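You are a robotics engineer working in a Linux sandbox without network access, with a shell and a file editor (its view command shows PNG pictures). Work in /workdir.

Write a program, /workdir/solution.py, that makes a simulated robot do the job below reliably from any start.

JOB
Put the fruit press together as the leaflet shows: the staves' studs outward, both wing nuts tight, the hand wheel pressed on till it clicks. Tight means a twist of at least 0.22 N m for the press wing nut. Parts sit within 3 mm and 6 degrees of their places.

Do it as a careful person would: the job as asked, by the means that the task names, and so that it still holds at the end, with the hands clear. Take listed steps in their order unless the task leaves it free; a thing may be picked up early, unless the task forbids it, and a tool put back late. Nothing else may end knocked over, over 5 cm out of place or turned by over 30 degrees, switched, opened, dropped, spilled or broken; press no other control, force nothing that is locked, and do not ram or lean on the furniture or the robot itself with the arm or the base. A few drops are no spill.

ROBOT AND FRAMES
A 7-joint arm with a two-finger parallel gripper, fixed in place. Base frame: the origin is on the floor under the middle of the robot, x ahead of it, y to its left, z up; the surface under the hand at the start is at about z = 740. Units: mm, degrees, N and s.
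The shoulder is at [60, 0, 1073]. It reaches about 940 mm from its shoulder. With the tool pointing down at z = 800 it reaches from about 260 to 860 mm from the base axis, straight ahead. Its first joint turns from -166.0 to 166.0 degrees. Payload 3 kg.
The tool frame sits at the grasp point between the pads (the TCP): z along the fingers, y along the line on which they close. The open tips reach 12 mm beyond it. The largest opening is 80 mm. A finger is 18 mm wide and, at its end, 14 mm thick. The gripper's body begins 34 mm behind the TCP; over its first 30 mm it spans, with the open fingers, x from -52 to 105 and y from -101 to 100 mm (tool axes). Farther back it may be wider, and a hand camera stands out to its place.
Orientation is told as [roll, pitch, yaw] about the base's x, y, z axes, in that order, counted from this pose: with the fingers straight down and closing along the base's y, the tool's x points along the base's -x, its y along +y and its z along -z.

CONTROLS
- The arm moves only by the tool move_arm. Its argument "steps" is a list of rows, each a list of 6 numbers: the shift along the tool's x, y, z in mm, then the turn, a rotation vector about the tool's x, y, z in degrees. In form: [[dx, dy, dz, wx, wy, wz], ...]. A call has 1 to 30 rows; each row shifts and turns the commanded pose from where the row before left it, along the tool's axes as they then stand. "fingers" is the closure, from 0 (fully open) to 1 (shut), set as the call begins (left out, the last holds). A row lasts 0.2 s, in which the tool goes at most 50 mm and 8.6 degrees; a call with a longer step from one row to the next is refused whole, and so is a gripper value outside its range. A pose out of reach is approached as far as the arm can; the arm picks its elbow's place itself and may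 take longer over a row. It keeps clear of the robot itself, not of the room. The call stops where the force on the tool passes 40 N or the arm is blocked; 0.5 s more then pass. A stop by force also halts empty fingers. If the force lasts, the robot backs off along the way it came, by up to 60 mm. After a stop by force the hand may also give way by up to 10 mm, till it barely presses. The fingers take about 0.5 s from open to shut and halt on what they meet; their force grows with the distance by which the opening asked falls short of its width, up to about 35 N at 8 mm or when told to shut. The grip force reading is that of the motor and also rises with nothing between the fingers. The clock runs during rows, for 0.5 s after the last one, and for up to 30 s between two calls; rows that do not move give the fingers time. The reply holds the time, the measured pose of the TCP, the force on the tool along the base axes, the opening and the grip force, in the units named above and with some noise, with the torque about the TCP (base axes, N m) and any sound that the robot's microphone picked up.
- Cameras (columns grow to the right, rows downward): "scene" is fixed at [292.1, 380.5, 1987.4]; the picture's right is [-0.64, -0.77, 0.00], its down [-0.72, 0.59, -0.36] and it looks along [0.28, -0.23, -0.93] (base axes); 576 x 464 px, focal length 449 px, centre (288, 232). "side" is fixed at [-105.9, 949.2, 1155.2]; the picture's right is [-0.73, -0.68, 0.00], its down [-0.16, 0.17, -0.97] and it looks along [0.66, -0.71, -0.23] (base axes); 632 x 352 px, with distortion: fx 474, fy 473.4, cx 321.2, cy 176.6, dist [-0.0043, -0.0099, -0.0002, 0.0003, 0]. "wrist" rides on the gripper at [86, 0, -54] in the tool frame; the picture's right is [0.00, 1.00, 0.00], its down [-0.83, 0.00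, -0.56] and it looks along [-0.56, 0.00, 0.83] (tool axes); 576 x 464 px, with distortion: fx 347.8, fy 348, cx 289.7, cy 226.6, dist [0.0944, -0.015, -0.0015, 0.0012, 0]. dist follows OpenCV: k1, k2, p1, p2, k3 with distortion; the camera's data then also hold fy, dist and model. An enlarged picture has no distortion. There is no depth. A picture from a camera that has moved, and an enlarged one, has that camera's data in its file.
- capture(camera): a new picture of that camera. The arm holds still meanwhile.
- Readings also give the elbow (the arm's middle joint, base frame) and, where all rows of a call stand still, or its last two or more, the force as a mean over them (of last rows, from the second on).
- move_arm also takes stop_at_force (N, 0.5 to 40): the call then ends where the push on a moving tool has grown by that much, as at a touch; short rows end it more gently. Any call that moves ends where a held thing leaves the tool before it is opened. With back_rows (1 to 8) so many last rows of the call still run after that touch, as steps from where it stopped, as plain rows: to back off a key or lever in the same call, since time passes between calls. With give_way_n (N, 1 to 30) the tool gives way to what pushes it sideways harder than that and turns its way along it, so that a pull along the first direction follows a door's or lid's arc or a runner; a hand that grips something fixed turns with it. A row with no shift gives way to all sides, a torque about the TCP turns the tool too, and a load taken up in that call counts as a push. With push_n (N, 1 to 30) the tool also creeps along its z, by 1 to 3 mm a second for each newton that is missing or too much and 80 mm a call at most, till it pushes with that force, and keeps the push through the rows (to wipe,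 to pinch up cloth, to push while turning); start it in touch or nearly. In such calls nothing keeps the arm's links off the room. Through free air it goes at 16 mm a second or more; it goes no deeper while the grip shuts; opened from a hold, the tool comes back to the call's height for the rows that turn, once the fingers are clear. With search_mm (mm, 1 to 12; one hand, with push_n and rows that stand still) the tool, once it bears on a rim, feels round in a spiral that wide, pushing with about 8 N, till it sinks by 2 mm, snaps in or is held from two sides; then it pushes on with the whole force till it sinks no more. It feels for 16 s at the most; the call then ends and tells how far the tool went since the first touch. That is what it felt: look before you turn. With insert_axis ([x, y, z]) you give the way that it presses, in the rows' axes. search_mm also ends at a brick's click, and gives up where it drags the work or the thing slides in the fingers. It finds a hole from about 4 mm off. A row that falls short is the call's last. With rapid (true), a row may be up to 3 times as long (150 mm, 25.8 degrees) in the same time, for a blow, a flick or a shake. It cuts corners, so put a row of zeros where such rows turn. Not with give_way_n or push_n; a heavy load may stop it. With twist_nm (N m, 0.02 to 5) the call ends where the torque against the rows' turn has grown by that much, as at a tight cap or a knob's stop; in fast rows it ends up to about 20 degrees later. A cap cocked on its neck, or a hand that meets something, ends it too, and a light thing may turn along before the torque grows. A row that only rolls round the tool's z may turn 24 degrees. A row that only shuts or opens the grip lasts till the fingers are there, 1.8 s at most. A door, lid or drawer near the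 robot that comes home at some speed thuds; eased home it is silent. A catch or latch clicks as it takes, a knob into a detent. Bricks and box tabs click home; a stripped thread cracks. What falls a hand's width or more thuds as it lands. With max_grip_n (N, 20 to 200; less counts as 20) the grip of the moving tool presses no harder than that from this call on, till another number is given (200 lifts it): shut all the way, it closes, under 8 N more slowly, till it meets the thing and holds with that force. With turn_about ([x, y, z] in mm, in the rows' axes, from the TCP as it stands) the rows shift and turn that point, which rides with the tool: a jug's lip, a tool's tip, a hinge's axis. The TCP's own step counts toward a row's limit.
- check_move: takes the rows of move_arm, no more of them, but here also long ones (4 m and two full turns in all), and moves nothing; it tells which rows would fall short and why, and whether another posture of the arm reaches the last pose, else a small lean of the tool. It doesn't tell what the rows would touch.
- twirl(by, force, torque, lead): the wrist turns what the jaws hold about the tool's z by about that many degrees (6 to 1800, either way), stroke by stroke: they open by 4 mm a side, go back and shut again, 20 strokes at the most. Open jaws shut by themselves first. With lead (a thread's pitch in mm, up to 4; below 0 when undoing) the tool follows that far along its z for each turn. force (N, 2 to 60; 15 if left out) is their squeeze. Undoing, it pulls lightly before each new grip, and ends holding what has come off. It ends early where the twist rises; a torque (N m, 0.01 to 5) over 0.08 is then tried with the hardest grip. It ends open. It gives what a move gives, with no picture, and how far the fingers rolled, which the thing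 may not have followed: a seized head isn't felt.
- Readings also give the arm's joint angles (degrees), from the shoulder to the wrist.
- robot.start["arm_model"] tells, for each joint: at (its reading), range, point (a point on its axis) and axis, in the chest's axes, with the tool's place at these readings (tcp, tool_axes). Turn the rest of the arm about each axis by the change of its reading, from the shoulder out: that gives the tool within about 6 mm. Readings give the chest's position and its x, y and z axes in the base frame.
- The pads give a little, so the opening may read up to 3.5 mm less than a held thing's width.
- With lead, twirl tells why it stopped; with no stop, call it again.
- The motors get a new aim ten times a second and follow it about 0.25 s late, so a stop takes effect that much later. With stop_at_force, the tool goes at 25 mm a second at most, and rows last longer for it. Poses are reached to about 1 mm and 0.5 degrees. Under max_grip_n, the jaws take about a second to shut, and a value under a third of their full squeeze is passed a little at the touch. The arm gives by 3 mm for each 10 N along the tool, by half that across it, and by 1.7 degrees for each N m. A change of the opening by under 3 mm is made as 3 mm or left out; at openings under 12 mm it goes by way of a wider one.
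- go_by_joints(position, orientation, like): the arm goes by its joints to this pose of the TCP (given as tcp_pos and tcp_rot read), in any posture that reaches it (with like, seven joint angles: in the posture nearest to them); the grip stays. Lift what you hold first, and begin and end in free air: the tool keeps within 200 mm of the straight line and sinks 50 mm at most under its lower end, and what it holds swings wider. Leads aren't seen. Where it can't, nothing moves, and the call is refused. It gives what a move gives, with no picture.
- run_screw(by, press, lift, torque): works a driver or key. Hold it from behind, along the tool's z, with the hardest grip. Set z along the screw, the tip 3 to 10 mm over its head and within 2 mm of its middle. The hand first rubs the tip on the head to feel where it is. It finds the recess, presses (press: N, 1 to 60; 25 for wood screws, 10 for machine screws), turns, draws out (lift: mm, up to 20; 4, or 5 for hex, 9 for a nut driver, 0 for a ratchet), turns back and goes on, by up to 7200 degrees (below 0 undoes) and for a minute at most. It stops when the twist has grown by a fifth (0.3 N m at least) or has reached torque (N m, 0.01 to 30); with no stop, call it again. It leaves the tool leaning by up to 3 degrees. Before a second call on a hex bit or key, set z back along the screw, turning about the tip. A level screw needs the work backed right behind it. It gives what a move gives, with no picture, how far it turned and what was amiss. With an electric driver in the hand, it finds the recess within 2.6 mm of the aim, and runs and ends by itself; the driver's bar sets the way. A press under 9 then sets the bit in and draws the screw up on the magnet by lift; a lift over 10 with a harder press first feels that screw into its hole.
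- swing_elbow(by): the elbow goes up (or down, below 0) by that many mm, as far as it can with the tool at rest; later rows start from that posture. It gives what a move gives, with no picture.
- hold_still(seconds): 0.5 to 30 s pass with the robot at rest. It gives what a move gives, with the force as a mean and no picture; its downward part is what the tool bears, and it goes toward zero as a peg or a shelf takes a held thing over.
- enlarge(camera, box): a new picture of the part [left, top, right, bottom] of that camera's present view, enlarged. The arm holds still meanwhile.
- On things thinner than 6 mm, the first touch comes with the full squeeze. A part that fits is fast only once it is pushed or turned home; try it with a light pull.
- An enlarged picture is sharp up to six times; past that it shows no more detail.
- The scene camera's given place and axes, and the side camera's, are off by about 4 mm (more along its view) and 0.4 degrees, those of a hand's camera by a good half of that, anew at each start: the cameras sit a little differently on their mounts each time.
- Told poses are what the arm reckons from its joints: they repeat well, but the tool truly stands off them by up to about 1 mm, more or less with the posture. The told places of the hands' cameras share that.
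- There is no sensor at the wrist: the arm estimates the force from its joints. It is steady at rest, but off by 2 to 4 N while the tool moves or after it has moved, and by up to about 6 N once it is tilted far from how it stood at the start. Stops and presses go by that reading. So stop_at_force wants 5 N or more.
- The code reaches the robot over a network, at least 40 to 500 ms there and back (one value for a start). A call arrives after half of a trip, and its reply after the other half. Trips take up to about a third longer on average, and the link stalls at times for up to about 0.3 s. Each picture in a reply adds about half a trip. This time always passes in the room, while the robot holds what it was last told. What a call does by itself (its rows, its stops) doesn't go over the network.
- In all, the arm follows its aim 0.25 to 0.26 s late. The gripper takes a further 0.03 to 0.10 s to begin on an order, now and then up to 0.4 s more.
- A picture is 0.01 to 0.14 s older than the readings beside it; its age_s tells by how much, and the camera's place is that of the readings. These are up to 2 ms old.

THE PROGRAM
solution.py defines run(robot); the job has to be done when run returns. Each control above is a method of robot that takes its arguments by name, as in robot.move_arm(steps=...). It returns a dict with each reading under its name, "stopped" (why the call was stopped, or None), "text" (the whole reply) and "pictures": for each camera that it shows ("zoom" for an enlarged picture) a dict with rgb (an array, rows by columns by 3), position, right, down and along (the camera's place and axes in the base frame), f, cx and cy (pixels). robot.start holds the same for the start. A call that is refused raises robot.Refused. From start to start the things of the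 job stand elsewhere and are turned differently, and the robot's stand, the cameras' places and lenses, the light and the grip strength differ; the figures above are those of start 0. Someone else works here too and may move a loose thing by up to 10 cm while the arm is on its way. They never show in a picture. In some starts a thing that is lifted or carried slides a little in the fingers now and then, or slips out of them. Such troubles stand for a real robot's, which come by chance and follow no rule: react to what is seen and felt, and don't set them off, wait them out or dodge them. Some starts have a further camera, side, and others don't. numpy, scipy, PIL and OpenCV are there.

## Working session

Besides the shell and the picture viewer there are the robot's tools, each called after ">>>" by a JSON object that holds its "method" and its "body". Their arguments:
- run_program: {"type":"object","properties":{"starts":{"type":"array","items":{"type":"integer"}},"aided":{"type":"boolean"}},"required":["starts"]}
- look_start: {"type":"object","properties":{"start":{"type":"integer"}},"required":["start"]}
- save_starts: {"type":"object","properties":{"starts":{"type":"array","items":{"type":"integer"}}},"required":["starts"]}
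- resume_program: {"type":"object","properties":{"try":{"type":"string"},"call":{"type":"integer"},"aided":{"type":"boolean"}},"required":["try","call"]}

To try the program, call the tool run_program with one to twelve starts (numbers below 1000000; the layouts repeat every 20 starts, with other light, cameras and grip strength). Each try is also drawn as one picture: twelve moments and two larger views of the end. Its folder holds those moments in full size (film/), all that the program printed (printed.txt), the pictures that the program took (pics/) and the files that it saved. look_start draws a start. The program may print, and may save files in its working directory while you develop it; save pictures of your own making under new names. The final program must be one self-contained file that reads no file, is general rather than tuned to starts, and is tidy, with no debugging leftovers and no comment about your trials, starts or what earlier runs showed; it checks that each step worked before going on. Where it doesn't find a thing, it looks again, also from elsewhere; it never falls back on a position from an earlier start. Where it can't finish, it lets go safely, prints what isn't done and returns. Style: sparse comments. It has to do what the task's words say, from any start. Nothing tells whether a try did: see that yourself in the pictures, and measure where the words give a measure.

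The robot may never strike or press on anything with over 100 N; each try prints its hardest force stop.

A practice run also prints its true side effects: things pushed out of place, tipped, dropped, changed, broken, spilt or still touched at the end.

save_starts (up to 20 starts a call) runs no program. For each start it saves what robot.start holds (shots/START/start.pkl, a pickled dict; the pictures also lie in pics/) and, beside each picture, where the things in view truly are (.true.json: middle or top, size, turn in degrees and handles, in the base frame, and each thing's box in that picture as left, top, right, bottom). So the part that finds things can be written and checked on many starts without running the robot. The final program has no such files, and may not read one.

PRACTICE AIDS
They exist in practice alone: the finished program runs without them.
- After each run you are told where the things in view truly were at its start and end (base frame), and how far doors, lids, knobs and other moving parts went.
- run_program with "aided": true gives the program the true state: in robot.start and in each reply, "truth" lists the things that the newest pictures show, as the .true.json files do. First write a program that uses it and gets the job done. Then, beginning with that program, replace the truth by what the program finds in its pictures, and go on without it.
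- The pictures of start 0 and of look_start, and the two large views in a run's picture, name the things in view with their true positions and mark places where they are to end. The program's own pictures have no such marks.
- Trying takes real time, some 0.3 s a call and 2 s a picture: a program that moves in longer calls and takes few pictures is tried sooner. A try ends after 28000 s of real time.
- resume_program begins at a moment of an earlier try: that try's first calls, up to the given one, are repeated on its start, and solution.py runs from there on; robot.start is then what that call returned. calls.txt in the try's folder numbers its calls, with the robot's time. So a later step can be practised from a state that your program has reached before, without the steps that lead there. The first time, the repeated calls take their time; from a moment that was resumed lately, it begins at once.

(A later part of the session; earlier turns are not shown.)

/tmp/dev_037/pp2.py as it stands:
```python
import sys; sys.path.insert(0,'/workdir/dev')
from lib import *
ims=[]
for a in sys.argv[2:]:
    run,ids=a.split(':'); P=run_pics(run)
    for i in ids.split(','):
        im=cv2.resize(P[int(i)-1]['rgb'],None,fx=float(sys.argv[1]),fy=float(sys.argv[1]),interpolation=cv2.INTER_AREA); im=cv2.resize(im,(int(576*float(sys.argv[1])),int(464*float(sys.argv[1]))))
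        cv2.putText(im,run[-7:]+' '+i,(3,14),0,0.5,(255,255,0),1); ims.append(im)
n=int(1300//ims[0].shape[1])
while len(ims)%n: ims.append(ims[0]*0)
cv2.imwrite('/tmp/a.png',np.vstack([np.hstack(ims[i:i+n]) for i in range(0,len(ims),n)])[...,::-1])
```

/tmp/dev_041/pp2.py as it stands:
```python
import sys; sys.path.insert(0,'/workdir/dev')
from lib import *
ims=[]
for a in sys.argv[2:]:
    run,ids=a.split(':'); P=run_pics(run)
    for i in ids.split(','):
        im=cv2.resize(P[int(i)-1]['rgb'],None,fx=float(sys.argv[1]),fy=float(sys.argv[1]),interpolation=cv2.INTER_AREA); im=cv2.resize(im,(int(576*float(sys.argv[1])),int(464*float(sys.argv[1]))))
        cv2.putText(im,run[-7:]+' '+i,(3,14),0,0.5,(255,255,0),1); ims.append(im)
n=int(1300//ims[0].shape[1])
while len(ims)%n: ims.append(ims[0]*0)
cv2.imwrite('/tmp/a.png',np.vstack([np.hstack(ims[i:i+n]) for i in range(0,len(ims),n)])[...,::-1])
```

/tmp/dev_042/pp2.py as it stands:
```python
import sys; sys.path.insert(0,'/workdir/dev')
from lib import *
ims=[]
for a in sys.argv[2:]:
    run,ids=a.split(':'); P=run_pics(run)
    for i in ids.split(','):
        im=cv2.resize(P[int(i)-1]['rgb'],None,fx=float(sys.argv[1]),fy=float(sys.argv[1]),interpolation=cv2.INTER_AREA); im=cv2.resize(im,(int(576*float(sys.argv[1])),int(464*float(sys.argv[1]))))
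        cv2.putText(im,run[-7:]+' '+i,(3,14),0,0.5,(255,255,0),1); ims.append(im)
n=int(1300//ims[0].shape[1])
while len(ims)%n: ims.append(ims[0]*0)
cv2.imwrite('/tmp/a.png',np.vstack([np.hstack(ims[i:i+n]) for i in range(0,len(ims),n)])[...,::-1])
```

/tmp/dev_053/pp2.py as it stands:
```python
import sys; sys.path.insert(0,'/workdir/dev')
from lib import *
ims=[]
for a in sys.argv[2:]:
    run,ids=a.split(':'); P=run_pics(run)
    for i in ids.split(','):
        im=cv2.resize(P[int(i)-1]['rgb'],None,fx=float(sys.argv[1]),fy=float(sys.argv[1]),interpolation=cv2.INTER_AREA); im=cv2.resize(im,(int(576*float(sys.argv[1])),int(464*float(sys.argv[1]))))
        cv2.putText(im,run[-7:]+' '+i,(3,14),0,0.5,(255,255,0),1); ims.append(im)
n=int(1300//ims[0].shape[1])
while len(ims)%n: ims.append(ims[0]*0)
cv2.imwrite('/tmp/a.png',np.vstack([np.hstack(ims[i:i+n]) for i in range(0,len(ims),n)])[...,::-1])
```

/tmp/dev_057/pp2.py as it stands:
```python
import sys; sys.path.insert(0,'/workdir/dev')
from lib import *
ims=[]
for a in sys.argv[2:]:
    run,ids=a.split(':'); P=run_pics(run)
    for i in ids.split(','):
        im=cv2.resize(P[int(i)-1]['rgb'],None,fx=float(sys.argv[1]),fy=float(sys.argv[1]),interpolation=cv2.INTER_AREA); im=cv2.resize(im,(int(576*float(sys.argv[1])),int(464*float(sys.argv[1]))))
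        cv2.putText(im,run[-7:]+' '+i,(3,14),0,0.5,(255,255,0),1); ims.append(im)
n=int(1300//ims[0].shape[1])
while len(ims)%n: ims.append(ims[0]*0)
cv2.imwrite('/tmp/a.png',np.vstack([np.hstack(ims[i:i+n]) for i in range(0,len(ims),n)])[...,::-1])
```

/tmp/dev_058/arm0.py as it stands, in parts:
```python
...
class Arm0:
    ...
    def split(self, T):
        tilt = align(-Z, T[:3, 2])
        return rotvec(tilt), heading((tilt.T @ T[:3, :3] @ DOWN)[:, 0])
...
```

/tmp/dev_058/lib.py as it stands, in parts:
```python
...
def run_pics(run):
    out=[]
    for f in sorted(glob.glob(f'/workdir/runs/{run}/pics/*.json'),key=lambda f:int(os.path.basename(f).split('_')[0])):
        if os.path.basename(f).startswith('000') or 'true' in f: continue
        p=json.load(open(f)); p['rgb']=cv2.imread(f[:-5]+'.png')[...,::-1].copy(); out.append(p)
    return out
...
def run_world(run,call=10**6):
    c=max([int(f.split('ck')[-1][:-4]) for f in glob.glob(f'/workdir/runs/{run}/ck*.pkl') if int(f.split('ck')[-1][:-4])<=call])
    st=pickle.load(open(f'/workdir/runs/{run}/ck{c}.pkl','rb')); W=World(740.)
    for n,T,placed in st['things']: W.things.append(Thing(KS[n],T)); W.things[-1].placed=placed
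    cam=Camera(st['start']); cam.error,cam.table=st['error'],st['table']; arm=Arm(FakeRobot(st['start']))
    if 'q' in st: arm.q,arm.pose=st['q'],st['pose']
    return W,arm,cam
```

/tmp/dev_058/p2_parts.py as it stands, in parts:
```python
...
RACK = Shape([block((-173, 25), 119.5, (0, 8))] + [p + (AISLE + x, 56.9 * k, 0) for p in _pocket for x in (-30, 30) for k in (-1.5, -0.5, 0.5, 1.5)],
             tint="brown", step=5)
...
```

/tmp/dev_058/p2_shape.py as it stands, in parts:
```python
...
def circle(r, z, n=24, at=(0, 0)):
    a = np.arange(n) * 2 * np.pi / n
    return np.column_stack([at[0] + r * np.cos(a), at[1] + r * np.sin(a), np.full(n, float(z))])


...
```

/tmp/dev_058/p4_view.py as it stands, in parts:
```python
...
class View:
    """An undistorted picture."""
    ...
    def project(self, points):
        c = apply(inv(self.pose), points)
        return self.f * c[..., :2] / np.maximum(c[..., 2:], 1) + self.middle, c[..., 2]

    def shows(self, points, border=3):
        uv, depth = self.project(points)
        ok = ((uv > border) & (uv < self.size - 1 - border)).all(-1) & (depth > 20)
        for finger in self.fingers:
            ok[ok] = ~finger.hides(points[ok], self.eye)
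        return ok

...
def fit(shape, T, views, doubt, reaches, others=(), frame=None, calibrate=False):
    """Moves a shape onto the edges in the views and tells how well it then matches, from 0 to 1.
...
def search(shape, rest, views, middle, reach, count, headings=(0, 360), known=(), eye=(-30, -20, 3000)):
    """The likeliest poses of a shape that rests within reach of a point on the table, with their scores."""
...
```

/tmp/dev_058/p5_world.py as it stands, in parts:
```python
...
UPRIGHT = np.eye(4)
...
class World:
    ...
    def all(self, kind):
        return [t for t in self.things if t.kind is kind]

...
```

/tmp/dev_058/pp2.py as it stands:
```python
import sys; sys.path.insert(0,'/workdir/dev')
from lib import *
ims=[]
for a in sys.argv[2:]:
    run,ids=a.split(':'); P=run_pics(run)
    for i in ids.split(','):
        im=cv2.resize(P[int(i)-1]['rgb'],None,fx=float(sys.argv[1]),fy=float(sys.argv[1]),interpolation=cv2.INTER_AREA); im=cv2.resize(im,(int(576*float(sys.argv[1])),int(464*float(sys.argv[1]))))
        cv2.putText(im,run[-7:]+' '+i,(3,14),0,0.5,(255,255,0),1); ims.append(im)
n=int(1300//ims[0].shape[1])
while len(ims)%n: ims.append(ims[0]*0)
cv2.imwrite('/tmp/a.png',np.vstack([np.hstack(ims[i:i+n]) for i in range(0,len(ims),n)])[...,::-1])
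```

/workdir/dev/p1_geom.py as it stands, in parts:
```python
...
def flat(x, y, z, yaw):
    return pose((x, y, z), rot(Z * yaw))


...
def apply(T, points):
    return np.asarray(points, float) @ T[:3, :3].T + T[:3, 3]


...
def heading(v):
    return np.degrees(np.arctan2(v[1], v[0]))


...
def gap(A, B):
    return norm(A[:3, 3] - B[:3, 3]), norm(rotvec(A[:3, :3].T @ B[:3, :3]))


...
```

View /tmp/a.png

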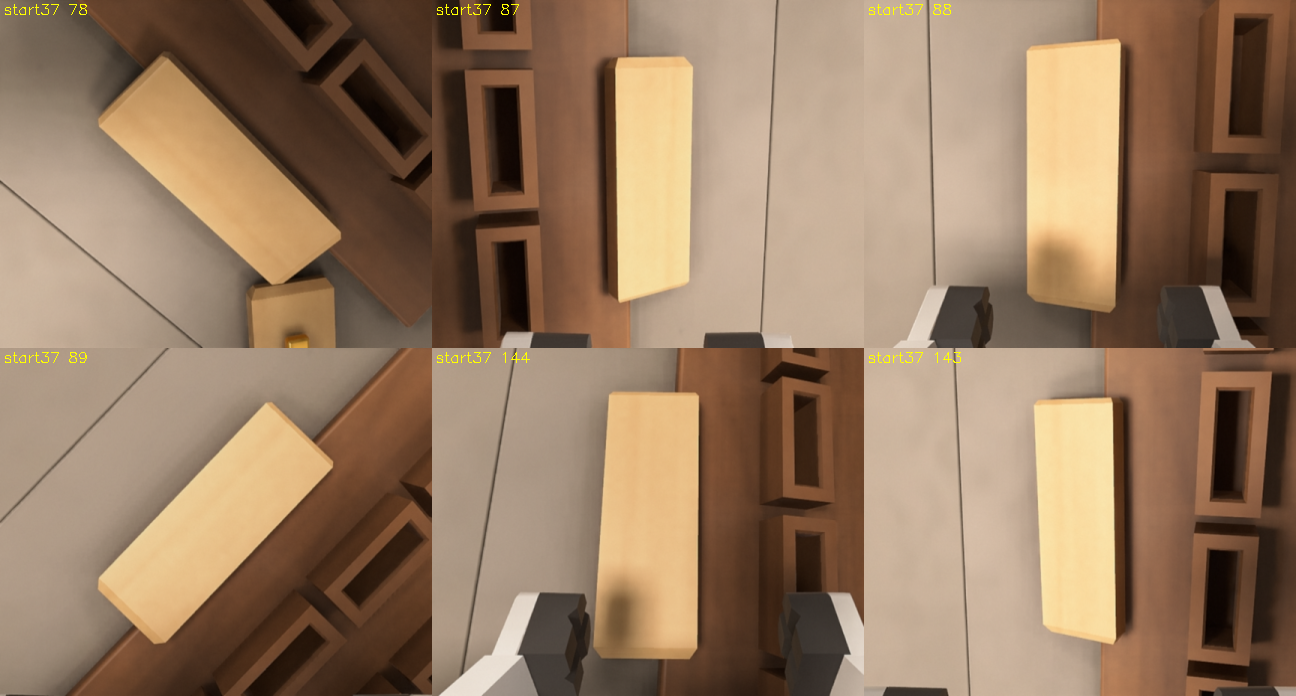

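```bash
cd /workdir; awk '$1>=140 && $1<=300' runs/058_start37/log.txt | grep -v -E "in hand|target|home|seated|IN |orient" | cut -c1-150 | head -60; grep " rack " runs/058_start37/log.txt | awk '$1<673' | cut -c1-80 | tail -22; cat > /tmp/t.py <<'E'
exec(open('/workdir/dev/lib.py').read())
run='058_start37'
W,arm,cam=run_world(run,200); Pn=run_pics(run); H=W.all(rack)[0]; print(H.T[:3,3],heading(H.T[:,0]))
for ids in ([1,2,3,4,5,6,7,8],[27,28],[64,65],[76,77],list(range(119,127))):
    V=[View(cam,40,Pn[i-1]) for i in ids]
    sc,T=search(RACK,UPRIGHT,V,np.array([715,385,740.]),90,1,(-20,20))[0]
    T,q=fit(RACK,T,V,(6,6,.1,.05,.05,3),(9,6,3,1.5,1)); print(ids,'%.2f %.2f'%(sc,q),T[:3,3],heading(T[:,0]))
E
python3 /tmp/t.py
```

```text
140 c64 p20 lower 2.32 [-1.1  0.4  0.7] True
142 c66 p20 MOVE stave [720.9 499.7 753.9] cost 11.6 w 36 G [ 0.  -9.4 49. ] [ 0.   0.9 -0.5] z [ 0.4  0.  -0.9] -> [ 567.1 -478.4  739.1] [0. 0. 1.]
155 c70 p21 rack 0.23 0.37 [-0.7 -1.1 -0. ] 0.42
155 c70 p21 refit stave 0.85 [ 1.5 -2.  -1.5] 2.90
159 c72 p21 down [0.4 0.3 0.1] [-1.  -0.2  0.4] False
160 c73 p21 gripped 35.00 36 34.60 [-1.  -0.1  0.4]
172 c81 p22 lower 3.17 [-1.  -0.4  0.4] True
185 c87 p23 rack 0.45 0.56 [ 1.2 -0.3 -0. ] 0.17
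185 c87 p23 refit sleeve 0.70 [2.  1.8 0.2] 0.36
185 c87 p23 MOVE sleeve [717.1 333.7 810. ] cost 11.1 w 22 G [  0.   0. 117.] [ 0.  0. -1.] z [ 0.  0. -1.] -> [340.4 620.  741. ] [0. 0. 1.]
189 c90 p24 refit sleeve 0.66 [-0.4 -0.   0.3] 0.40
192 c92 p24 down [ 0.2 -0.1  0. ] [-2. -1.  1.] False
194 c93 p24 gripped 22.00 22 35.50 [-2.2 -1.2  1.1]
202 c100 p25 lower 0.69 [-2.4 -2.1  2.7] False
204 c102 p25 DRAG stave [843.2 392.8 746. ] 5.5 to [786.6 336.2 746. ] 0.00 [ 0.4  0.2 -0.9] y0.00 False
222 c107 p25 lower 4.08 [-1.  -1.2  1.3] True
223 c108 p25 pressed [-2.2 -1.2  4.2]
227 c109 p25 dragged [-56.6 -57.3  -2.9] [-1.6 -2.6 -1. ]
235 c112 p26 rack 0.00 0.00 [-0. -0.  0.] 0.00
235 c112 p26 refit stave 0.02 [ 0.  -0.4  4.5] 179.99
235 c112 p26 LOST stave [786.6 335.6 743.1]
239 c116 p28 FOUND stave 0.66 False [807.7 352.2 750. ] [ 0.1 -1.  -0. ]
246 c118 p29 refit stave 0.83 [ 1.1  0.1 -3.1] 178.10
246 c118 p29 DRAG stave [808.3 352.3 746.4] 2.9 to [788.3 317.7 746.4] 0.00 [ 0.3 -0.1 -0.9] y0.00 False
263 c122 p29 lower 4.54 [-1.6 -0.7  2. ] True
264 c123 p29 pressed [-1.  -1.   4.9]
266 c124 p29 dragged [-20.3 -34.    0. ] [-0.7 -0.5  4.8]
275 c128 p30 refit stave 0.80 [-2.8 -0.1 -0.2] 2.17
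275 c128 p30 MOVE stave [785.2 318.7 747.8] cost 14.9 w 36 G [ 0.  -7.9 32.3] [ 0.   1.  -0.2] z [-0.  -0.1 -1. ] -> [390.4 370.  749.6] [-1.  0.  0.]
278 c131 p31 rack 0.00 0.00 [ 0. -0. -0.] 0.00
278 c131 p31 refit stave 0.77 [ 0.2 -0.8 -2.1] 1.15
282 c133 p31 down [-0.5  0.   0.1] [ 0.1 -1.2 -1.1] False
284 c134 p31 gripped 35.00 36 34.70 [ 0.3 -1.4 -1.4]
293 c140 p32 lower 1.70 [-1.4 -1.6 -0.5] True
295 c142 p32 STEP stave ring
68 c24 p12 rack 0.05 0.25 [ 1.1 -1.2 -0. ] 0.07
111 c49 p17 rack 0.43 0.41 [ 0.4  0.  -0. ] 0.08
121 c51 p18 rack 0.32 0.64 [-0.2 -2.6 -0. ] 0.78
155 c70 p21 rack 0.23 0.37 [-0.7 -1.1 -0. ] 0.42
185 c87 p23 rack 0.45 0.56 [ 1.2 -0.3 -0. ] 0.17
235 c112 p26 rack 0.00 0.00 [-0. -0.  0.] 0.00
278 c131 p31 rack 0.00 0.00 [ 0. -0. -0.] 0.00
466 c251 p52 rack 0.00 0.00 [0. 0. 0.] 0.00
576 c322 p63 rack 0.00 0.11 [-2.  0. -0.] 0.13
590 c331 p67 rack 0.00 0.01 [ 1.3 -0.   0. ] 0.27
[714.87 381.57 740.56] -0.75655681510341
[1, 2, 3, 4, 5, 6, 7, 8] 0.91 0.61 [714.92 384.48 739.92] -0.08848679463862735
[27, 28] 0.26 0.24 [672.13 354.29 739.99] 0.6012156837987008
[64, 65] 0.46 0.52 [671.25 352.86 739.97] -0.08542157043408004
[76, 77] 0.83 0.64 [671.23 354.63 739.94] 0.004695886863414759
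[119, 120, 121, 122, 123, 124, 125, 126] 0.90 0.61 [671.7  354.65 739.89] -0.0355210706143407
```

```bash
cd /workdir; grep -E "SLIP|LOST|FOUND|DRAG|MOVE|STEP|down .*True" runs/058_start30/log.txt | cut -c1-112 | sed -n 1,62p
```

```text
86 c33 p16 MOVE sleeve [717.7 435.2 810.7] cost 5.6 w 22 G [  0.   0. 117.] [ 0.  0. -1.] z [ 0.  0. -1.] -> [ 4
122 c52 p19 MOVE sleeve [717.7 534.6 810.6] cost 10.6 w 22 G [  1.7   1.7 119.4] [ 0.2  0.2 -0.9] z [ 0.3  0.2 -
142 c66 p21 DRAG stave [586.4 696.6 745.5] -0.9 to [473.8 631.6 745.5] 0.00 [ 0.3  0.4 -0.8] y0.00 False
190 c77 p22 LOST stave [473.1 632.4 741.3]
193 c81 p24 FOUND stave 0.63 False [586.1 696.2 753.7] [ 0.7 -0.7 -0.1]
199 c83 p25 DRAG yoke [827.6 496.2 789.5] 3.8 to [802.6 452.9 789.5] 0.00 [ 0.6  0.4 -0.8] y0.00 False
224 c93 p26 LOST yoke [802.4 452.3 785.7]
228 c97 p28 FOUND yoke 0.75 False [813.4 483.3 789.5] [-0. -0.  1.]
228 c97 p28 DRAG stave [586.4 698.2 745.5] -0.8 to [473.8 633.2 745.5] 0.00 [ 0.5  0.3 -0.8] y0.00 False
267 c106 p29 LOST stave [475.6 632.5 741.1]
271 c110 p31 FOUND stave 0.64 False [586.9 695.2 751.5] [ 0.7 -0.7 -0.1]
278 c112 p32 DRAG stave [586.4 697.9 745.5] -0.7 to [482.4 637.9 745.5] 0.00 [ 0.3  0.4 -0.8] y0.00 False
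315 c121 p33 LOST stave [482.5 637.8 741.4]
319 c125 p35 FOUND stave 0.56 False [589.2 695.4 750.2] [ 0.6 -0.8 -0. ]
325 c127 p36 DRAG stave [587.2 698.5 745.5] -0.7 to [474.7 633.5 745.5] 0.00 [ 0.3  0.4 -0.8] y0.00 False
366 c136 p37 LOST stave [473.4 632.9 742.9]
369 c140 p39 FOUND stave 0.63 False [589.8 699.  751.6] [ 0.6 -0.8 -0. ]
376 c142 p40 DRAG stave [589.6 700.3 745.5] -0.4 to [444.7 661.5 745.5] 0.00 [ 0.5  0.3 -0.8] y0.00 False
414 c152 p41 LOST stave [446.1 661.8 740.9]
417 c156 p43 FOUND stave 0.64 False [584.4 698.1 750.6] [ 0.6 -0.8 -0. ]
424 c158 p44 DRAG stave [584.5 699.  745.5] -0.8 to [471.9 634.  745.5] 0.00 [ 0.3  0.4 -0.8] y0.00 False
462 c167 p45 LOST stave [472.3 634.3 741.4]
466 c171 p47 FOUND stave 0.64 False [584.4 698.5 750.5] [ 0.6 -0.8 -0. ]
472 c173 p48 DRAG stave [584.3 699.2 745.8] -1.0 to [471.7 634.2 745.8] 0.00 [ 0.3  0.4 -0.8] y0.00 False
506 c182 p49 LOST stave [472.2 635.  742. ]
510 c186 p51 FOUND stave 0.64 False [585.7 696.9 752.8] [ 0.6 -0.8 -0.1]
516 c188 p52 DRAG stave [586.2 698.5 745.6] -0.1 to [473.6 633.5 745.6] 0.00 [ 0.3  0.4 -0.8] y0.00 False
553 c197 p53 LOST stave [473.3 633.2 741.8]
556 c201 p55 FOUND stave 0.65 False [584.  696.2 750.9] [ 0.5 -0.8 -0. ]
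562 c203 p56 DRAG stave [583.9 696.5 746.9] -1.0 to [471.3 631.5 746.9] 0.00 [ 0.5  0.3 -0.8] y0.00 False
600 c212 p57 MOVE stave [472.5 633.1 746.4] cost 9.4 w 36 G [ 0.  -6.5 88. ] [0. 1. 0.] z [-0.   0.1 -1. ] -> [ 
624 c228 p59 STEP stave ring
629 c230 p60 MOVE ring [624.7 -70.5 751.3] cost 1.8 w 16.85 G [-52.8  21.9  24.5] [ 0.  0. -1.] z [ 0.  0. -1.] 
651 c247 p63 STEP stave 1
651 c247 p63 MOVE stave [676.  654.  790.1] cost 6.6 w 9 G [-11.8   0.   90.2] [ 0.5  0.  -0.9] z [ 0.4  0.3 -0.
677 c262 p65 MOVE stave [616.1 -79.9 790. ] cost 3.0 w 9 G [-2.4  0.  93.9] [-0.3  0.  -0.9] z [-0.2 -0.2 -0.9] 
702 c279 p68 STEP stave 2
705 c281 p69 MOVE stave [477.5 234.9 745.6] cost 8.1 w 36 G [ 0.  -9.4 87. ] [ 0.   0.9 -0.5] z [-0.4 -0.  -0.9]
730 c296 p71 MOVE stave [616.4 -79.8 790. ] cost 4.9 w 9 G [ 2.4  0.  93.9] [ 0.3  0.  -0.9] z [-0.   0.3 -0.9] 
746 c305 p72 SLIP stave [ 619.9  -79.3 1068.8]
746 c305 p72 LOST stave [617.8 -82.  760. ]
749 c309 p74 FOUND stave 0.65 False [561.3 -95.2 748.9] [ 1.   0.2 -0.1]
749 c309 p74 STEP stave 2
756 c311 p75 MOVE stave [424.1 325.2 745.5] cost 7.2 w 36 G [ 0.  -9.1 77.9] [ 0.   0.6 -0.8] z [-0.1 -0.7 -0.7]
778 c326 p77 MOVE stave [366.6 396.  790. ] cost 3.6 w 9 G [ 2.4  0.  93.9] [ 0.3  0.  -0.9] z [ 0.3  0.  -0.9] 
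802 c342 p80 STEP stave 3
802 c342 p80 MOVE stave [707.3 369.7 753.5] cost 7.1 w 36 G [  0.  -10.4  53.7] [0.  1.  0.2] z [-0.1 -0.2 -1. ]
807 c345 p81 LOST stave [707.3 369.7 753.5]
812 c349 p83 FOUND stave 0.68 False [690.6 358.3 758.5] [ 0.7  0.7 -0. ]
812 c349 p83 STEP stave 3
818 c351 p84 MOVE stave [431.8 567.  745.7] cost 8.1 w 36 G [ 0.  -9.4 75. ] [ 0.   0.9 -0.5] z [-0.1 -0.4 -0.9]
839 c366 p86 MOVE stave [392.7 520.3 790. ] cost 1.8 w 9 G [ 0.   0.  91.5] [ 0.  0. -1.] z [ 0.  0. -1.] -> [71
863 c383 p89 STEP stave 4
870 c386 p90 MOVE stave [ 442.8 -154.4  746.1] cost 9.5 w 36 G [ 0.  -9.4 35. ] [ 0.   0.9 -0.5] z [-0.3  0.3 -0
892 c400 p92 MOVE stave [366.5 395.2 790. ] cost 1.7 w 9 G [ 0.   0.  91.5] [ 0.  0. -1.] z [ 0.  0. -1.] -> [71
916 c416 p95 STEP stave 5
921 c419 p96 MOVE stave [561.  -96.9 746.6] cost 7.5 w 36 G [ 0.  -9.4 63. ] [ 0.   0.9 -0.5] z [ 0.4  0.1 -0.9]
944 c434 p98 MOVE stave [591.5 -80.3 790. ] cost 2.9 w 9 G [ 0.   0.  91.5] [ 0.  0. -1.] z [ 0.  0. -1.] -> [66
969 c453 p101 STEP stave 6
974 c456 p102 MOVE stave [456.2 157.9 745.5] cost 8.9 w 36 G [ 0.  -9.5 64.5] [ 0.   0.8 -0.6] z [ 0.6 -0.  -0.8
998 c471 p104 MOVE stave [592.3 -79.4 790. ] cost 2.1 w 9 G [ 0.   0.  91.5] [ 0.  0. -1.] z [ 0.  0. -1.] -> [6
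1021 c486 p107 STEP stave 7
```

```bash
cd /workdir; cat > /tmp/t.py <<'E'
exec(open('/workdir/dev/lib.py').read())
# where is the rack at the start and in the last pictures that show it
for run in sorted(os.path.basename(r) for r in glob.glob('/workdir/runs/058*')+glob.glob('/workdir/runs/041*')+glob.glob('/workdir/runs/042*')):
    c=min(int(f.split('ck')[-1][:-4]) for f in glob.glob(f'/workdir/runs/{run}/ck*.pkl'))
    W,arm,cam=run_world(run,c); W2=run_world(run)[0]; Pn=run_pics(run); H=W.all(rack)[0].T; f=heading(H[:,0])
    V=[View(cam,40,p) for p in Pn[:8]]
    T0=fit(RACK,search(RACK,UPRIGHT,V,H[:3,3],110,1,(f-20,f+20))[0][1],V,(6,6,.1,.05,.05,3),(9,6,3,1.5,1))[0]
    V=[v for v in (View(cam,80,p) for p in Pn[len(Pn)//2:] if p['f']<500) if v.shows(apply(T0,RACK.sparse)).mean()>0.35][-4:]
    if not V: print(run,'not seen'); continue
    sc,T=search(RACK,UPRIGHT,V,T0[:3,3],110,1,(f-20,f+20))[0]
    T,q=fit(RACK,T,V,(6,6,.1,.05,.05,3),(9,6,3,1.5,1))
    print(run,len(V),'%.2f %.2f'%(sc,q),'moved',apply(T,RACK.centre)[:2]-apply(T0,RACK.centre)[:2],'%.1f'%gap(T,T0)[1],'model off',(W2.all(rack)[0].centre-apply(T,RACK.centre))[:2])
E
python3 /tmp/t.py
```

```text
041_start20 4 0.53 0.35 moved [ 0.45 -0.44] 0.0 model off [-0.    0.89]
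041_start21 4 0.91 0.57 moved [4.64 7.22] 1.6 model off [-4.4  -6.77]
041_start22 4 0.46 0.29 moved [0.13 0.44] 0.1 model off [ 0.01 -0.1 ]
041_start23 4 0.37 0.23 moved [-0.29  0.15] 0.2 model off [0.56 0.3 ]
041_start24 2 0.37 0.22 moved [ 0.2  -1.11] 0.1 model off [0.1 1.6]
041_start25 4 0.46 0.37 moved [ 0.41 -0.14] 0.1 model off [-0.13  0.62]
041_start26 4 0.30 0.22 moved [ 0.36 -0.31] 0.2 model off [-0.03  0.66]
041_start27 4 0.39 0.24 moved [-0.31 -0.36] 0.4 model off [0.61 0.79]
041_start28 4 0.23 0.32 moved [0.03 0.47] 0.2 model off [ 0.3  -0.01]
041_start29 4 0.20 0.14 moved [0.49 0.14] 0.3 model off [-0.04  0.38]
042_start21 4 0.42 0.30 moved [0.59 0.04] 0.1 model off [-0.1  -0.17]
042_start34 4 0.83 0.52 moved [ 5.83 27.56] 2.8 model off [ -6.58 -27.05]
058_start30 4 0.27 0.24 moved [-13.81 -18.1 ] 6.7 model off [13.24 16.2 ]
058_start31 3 0.38 0.24 moved [-10.89   2.68] 3.2 model off [0.66 0.32]
058_start32 4 0.28 0.20 moved [0.68 0.1 ] 0.2 model off [-0.8  -1.37]
058_start33 4 0.44 0.28 moved [-0.1  -0.56] 0.1 model off [ 0.28 -0.37]
058_start35 4 0.32 0.28 moved [ 0.01 -0.27] 0.0 model off [0.36 0.72]
058_start36 4 0.46 0.30 moved [ 0.77 -0.06] 0.1 model off [-0.17  0.46]
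058_start37 4 0.28 0.23 moved [-42.07 -30.12] 0.1 model off [34.82 28.08]
058_start38 4 0.36 0.28 moved [ 0.55 -0.21] 0.0 model off [0.03 0.74]
058_start39 3 0.47 0.27 moved [-0.48  0.09] 0.1 model off [0.75 0.5 ]
```

```bash
cd /workdir; grep -E "DRAG|lower|pressed|dragged|TEXT" runs/058_start30/log.txt | awk '$1>=140 && $1<=600' | cut -c1-150; for r in runs/037_start10 runs/03[0-9]_start10; do echo $r; grep -E -A3 "DRAG" $r/log.txt | grep -E "DRAG|lower|pressed|dragged" | cut -c1-130 | head -12; done | head -30; python3 dev/pp2.py 0.75 058_start30:21,25,26,27,28,32
```

```text
140 c64 p21 lower 1.75 [ 2.1 -0.5 -1.7] True
142 c66 p21 DRAG stave [586.4 696.6 745.5] -0.9 to [473.8 631.6 745.5] 0.00 [ 0.3  0.4 -0.8] y0.00 False
177 c72 p21 lower 6.74 [ 0.6  0.4 -0.8] True
178 c73 p21 pressed [ 0.1 -0.6  1.6]
184 c74 p21 dragged [-113.4  -64.2   -4.2] [-0.3  1.1 -0.6]
199 c83 p25 DRAG yoke [827.6 496.2 789.5] 3.8 to [802.6 452.9 789.5] 0.00 [ 0.6  0.4 -0.8] y0.00 False
214 c87 p25 lower 6.39 [ 0.9 -0.1 -1.9] True
215 c88 p25 pressed [1.6 0.4 1.2]
218 c89 p25 dragged [-25.3 -44.   -3.6] [ 0.4  1.1 -2.3]
228 c97 p28 DRAG stave [586.4 698.2 745.5] -0.8 to [473.8 633.2 745.5] 0.00 [ 0.5  0.3 -0.8] y0.00 False
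256 c101 p28 lower 6.56 [ 1.1  0.  -1.2] True
257 c102 p28 pressed [ 0.6 -0.9  1.5]
263 c103 p28 dragged [-110.8  -65.7   -4.4] [ 1.2  0.1 -1.2]
278 c112 p32 DRAG stave [586.4 697.9 745.5] -0.7 to [482.4 637.9 745.5] 0.00 [ 0.3  0.4 -0.8] y0.00 False
304 c116 p32 lower 5.49 [ 0.1  0.1 -1.1] True
305 c117 p32 pressed [-0.2 -0.6  1.3]
311 c118 p32 dragged [-103.8  -60.1   -4.1] [-0.1  0.5 -2. ]
325 c127 p36 DRAG stave [587.2 698.5 745.5] -0.7 to [474.7 633.5 745.5] 0.00 [ 0.3  0.4 -0.8] y0.00 False
353 c131 p36 lower 6.89 [-0.8  0.7 -0.7] True
354 c132 p36 pressed [-1.5 -0.7  2.2]
360 c133 p36 dragged [-113.8  -65.5   -2.6] [ 0.7  0.1 -2.2]
376 c142 p40 DRAG stave [589.6 700.3 745.5] -0.4 to [444.7 661.5 745.5] 0.00 [ 0.5  0.3 -0.8] y0.00 False
401 c146 p40 lower 6.70 [ 1.7  1.  -2.9] True
402 c147 p40 pressed [ 0.1 -0.6  0.9]
409 c149 p40 dragged [-143.5  -38.4   -4.6] [ 0.4  0.2 -1.3]
424 c158 p44 DRAG stave [584.5 699.  745.5] -0.8 to [471.9 634.  745.5] 0.00 [ 0.3  0.4 -0.8] y0.00 False
451 c162 p44 lower 5.82 [1.1 0.1 0.7] True
452 c163 p44 pressed [ 0.1 -0.8  3.9]
458 c164 p44 dragged [-112.2  -64.7   -4.1] [ 1.3 -0.7 -1.4]
472 c173 p48 DRAG stave [584.3 699.2 745.8] -1.0 to [471.7 634.2 745.8] 0.00 [ 0.3  0.4 -0.8] y0.00 False
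495 c177 p48 lower 5.22 [ 0.6 -0.1 -1.5] True
496 c178 p48 pressed [ 0.3 -0.8  0.8]
502 c179 p48 dragged [-112.1  -64.1   -3.8] [ 1.6  0.3 -1.6]
516 c188 p52 DRAG stave [586.2 698.5 745.6] -0.1 to [473.6 633.5 745.6] 0.00 [ 0.3  0.4 -0.8] y0.00 False
541 c192 p52 lower 5.53 [ 0.3  0.  -1.3] True
542 c193 p52 pressed [-0.1 -0.4  0.7]
547 c194 p52 dragged [-112.9  -65.3   -3.8] [ 0.4  0.8 -1. ]
562 c203 p56 DRAG stave [583.9 696.5 746.9] -1.0 to [471.3 631.5 746.9] 0.00 [ 0.5  0.3 -0.8] y0.00 False
589 c207 p56 lower 4.87 [ 2.7  0.9 -1.9] True
590 c208 p56 pressed [ 1.6 -0.3  1.9]
596 c209 p56 dragged [-112.3  -63.1    0.1] [-0.1 -0.7  6.5]
runs/037_start10
145 c64 p21 DRAG stave [585.6 695.7 747.2] -1.0 to [473.1 630.7 747.2] 0.00 [ 0.5  0.3 -0.8] y0.00 False
183 c70 p21 lower 3.18 [0.1 1.4 5.4] False
184 c71 p21 pressed [1.7 0.5 9. ]
190 c72 p21 dragged [-113.2  -66.    -0.1] [0.2 0.5 9.9]
224 c91 p24 DRAG yoke [826.  497.8 789.4] 3.8 to [801.  454.5 789.4] 0.00 [ 0.6  0.4 -0.8] y0.00 False
246 c97 p24 lower 5.10 [-0.4  2.1  2.8] True
247 c98 p24 pressed [-1.   1.6  5. ]
250 c99 p24 dragged [-25.  -44.1  -3.5] [0.3 3.4 0.7]
runs/032_start10
138 c64 p21 DRAG stave [585.6 695.8 747.4] -1.1 to [481.7 635.8 747.4] 0.00 [ 0.5  0.3 -0.8] False
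172 c69 p21 lower 2.96 [1.1 0.6 5.1] False
172 c70 p21 pressed [0.7 0.4 7.5]
214 c92 p25 DRAG yoke [825.7 497.4 789.4] 3.8 to [800.7 454.1 789.4] 0.00 [ 0.6  0.4 -0.8] False
234 c97 p25 lower 5.01 [-1.2  1.8  2.3] True
234 c98 p25 pressed [-1.1  1.6  4.5]
664 c375 p79 DRAG stave [690.1 359.  753.8] 5.3 to [716.  455.6 753.8] 50.00 [ 0.2 -0.2 -0.9] False
692 c380 p79 lower 4.75 [1.6 1.2 0.8] True
692 c381 p79 pressed [1.1 1.8 5.1]
runs/037_start10
145 c64 p21 DRAG stave [585.6 695.7 747.2] -1.0 to [473.1 630.7 747.2] 0.00 [ 0.5  0.3 -0.8] y0.00 False
183 c70 p21 lower 3.18 [0.1 1.4 5.4] False
184 c71 p21 pressed [1.7 0.5 9. ]
190 c72 p21 dragged [-113.2  -66.    -0.1] [0.2 0.5 9.9]
224 c91 p24 DRAG yoke [826.  497.8 789.4] 3.8 to [801.  454.5 789.4] 0.00 [ 0.6  0.4 -0.8] y0.00 False
246 c97 p24 lower 5.10 [-0.4  2.1  2.8] True
247 c98 p24 pressed [-1.   1.6  5. ]
250 c99 p24 dragged [-25.  -44.1  -3.5] [0.3 3.4 0.7]
```

View /tmp/a.png

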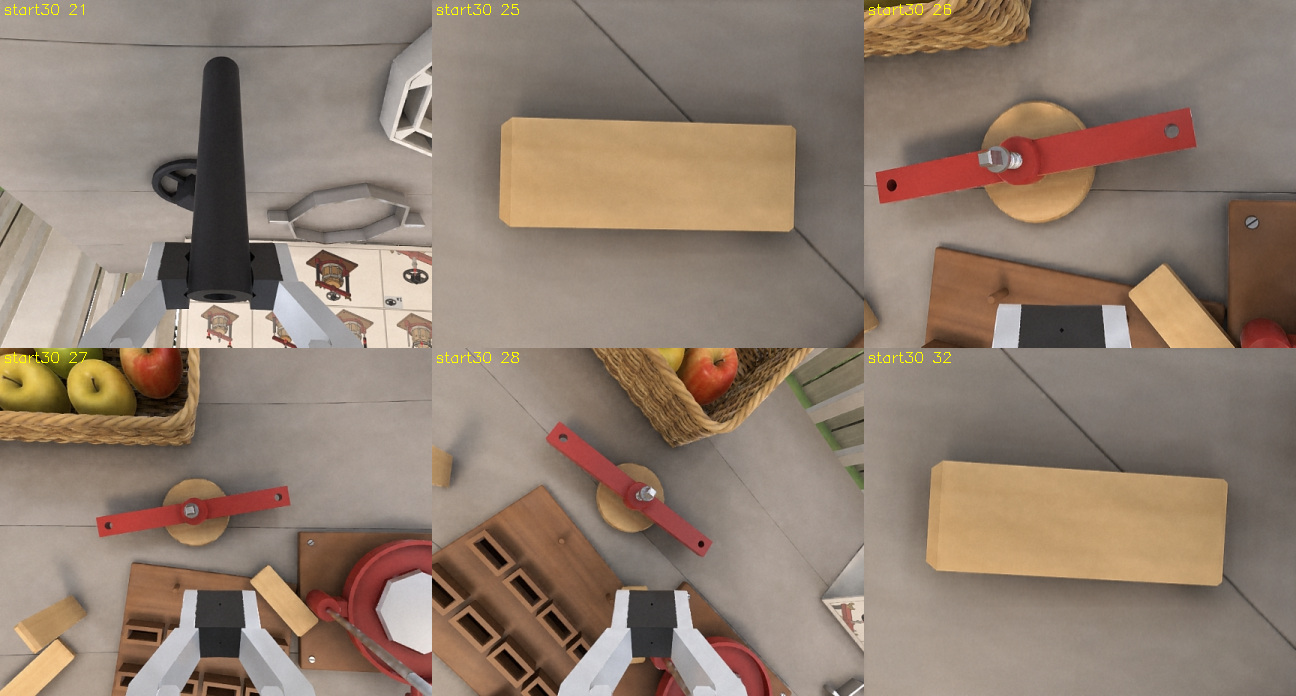

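```bash
cd /workdir; cat > /tmp/t.py <<'E'
exec(open('/workdir/dev/lib.py').read())
run='058_start37'
W,arm,cam=run_world(run,200); Pn=run_pics(run)
V=[View(cam,40,Pn[i-1]) for i in list(range(119,127))+[76,77]]
T=fit(RACK,flat(671.5,354.5,740,0),V,(6,6,.1,.05,.05,3),(9,6,3,1.5,1))[0]
ims=[]
for v in V:
  for y in (-50,50):
    c=apply(T,(0,y,20))
    if not v.shows(c[None],25)[0]: continue
    uv=v.project(c)[0]; k=6; u0,v0=(uv-25).astype(int)
    im=cv2.resize(v.rgb[v0:v0+50,u0:u0+50],None,fx=k,fy=k,interpolation=cv2.INTER_CUBIC); im=np.clip(im*1.8,0,255).astype(np.uint8)
    for z in (8,18,28,38,48):
        p=(v.project(apply(T,(0,y,z)))[0]-(u0,v0)+.5)*k
        cv2.circle(im,tuple(int(a) for a in p),2,(0,255,0),-1)
    ims.append(im)
ims=ims[:8]
while len(ims)%4: ims.append(ims[0]*0)
cv2.imwrite('/tmp/a.png',np.vstack([np.hstack(ims[i:i+4]) for i in range(0,len(ims),4)])[...,::-1])
E
python3 /tmp/t.py
```

```text
(no output)
```

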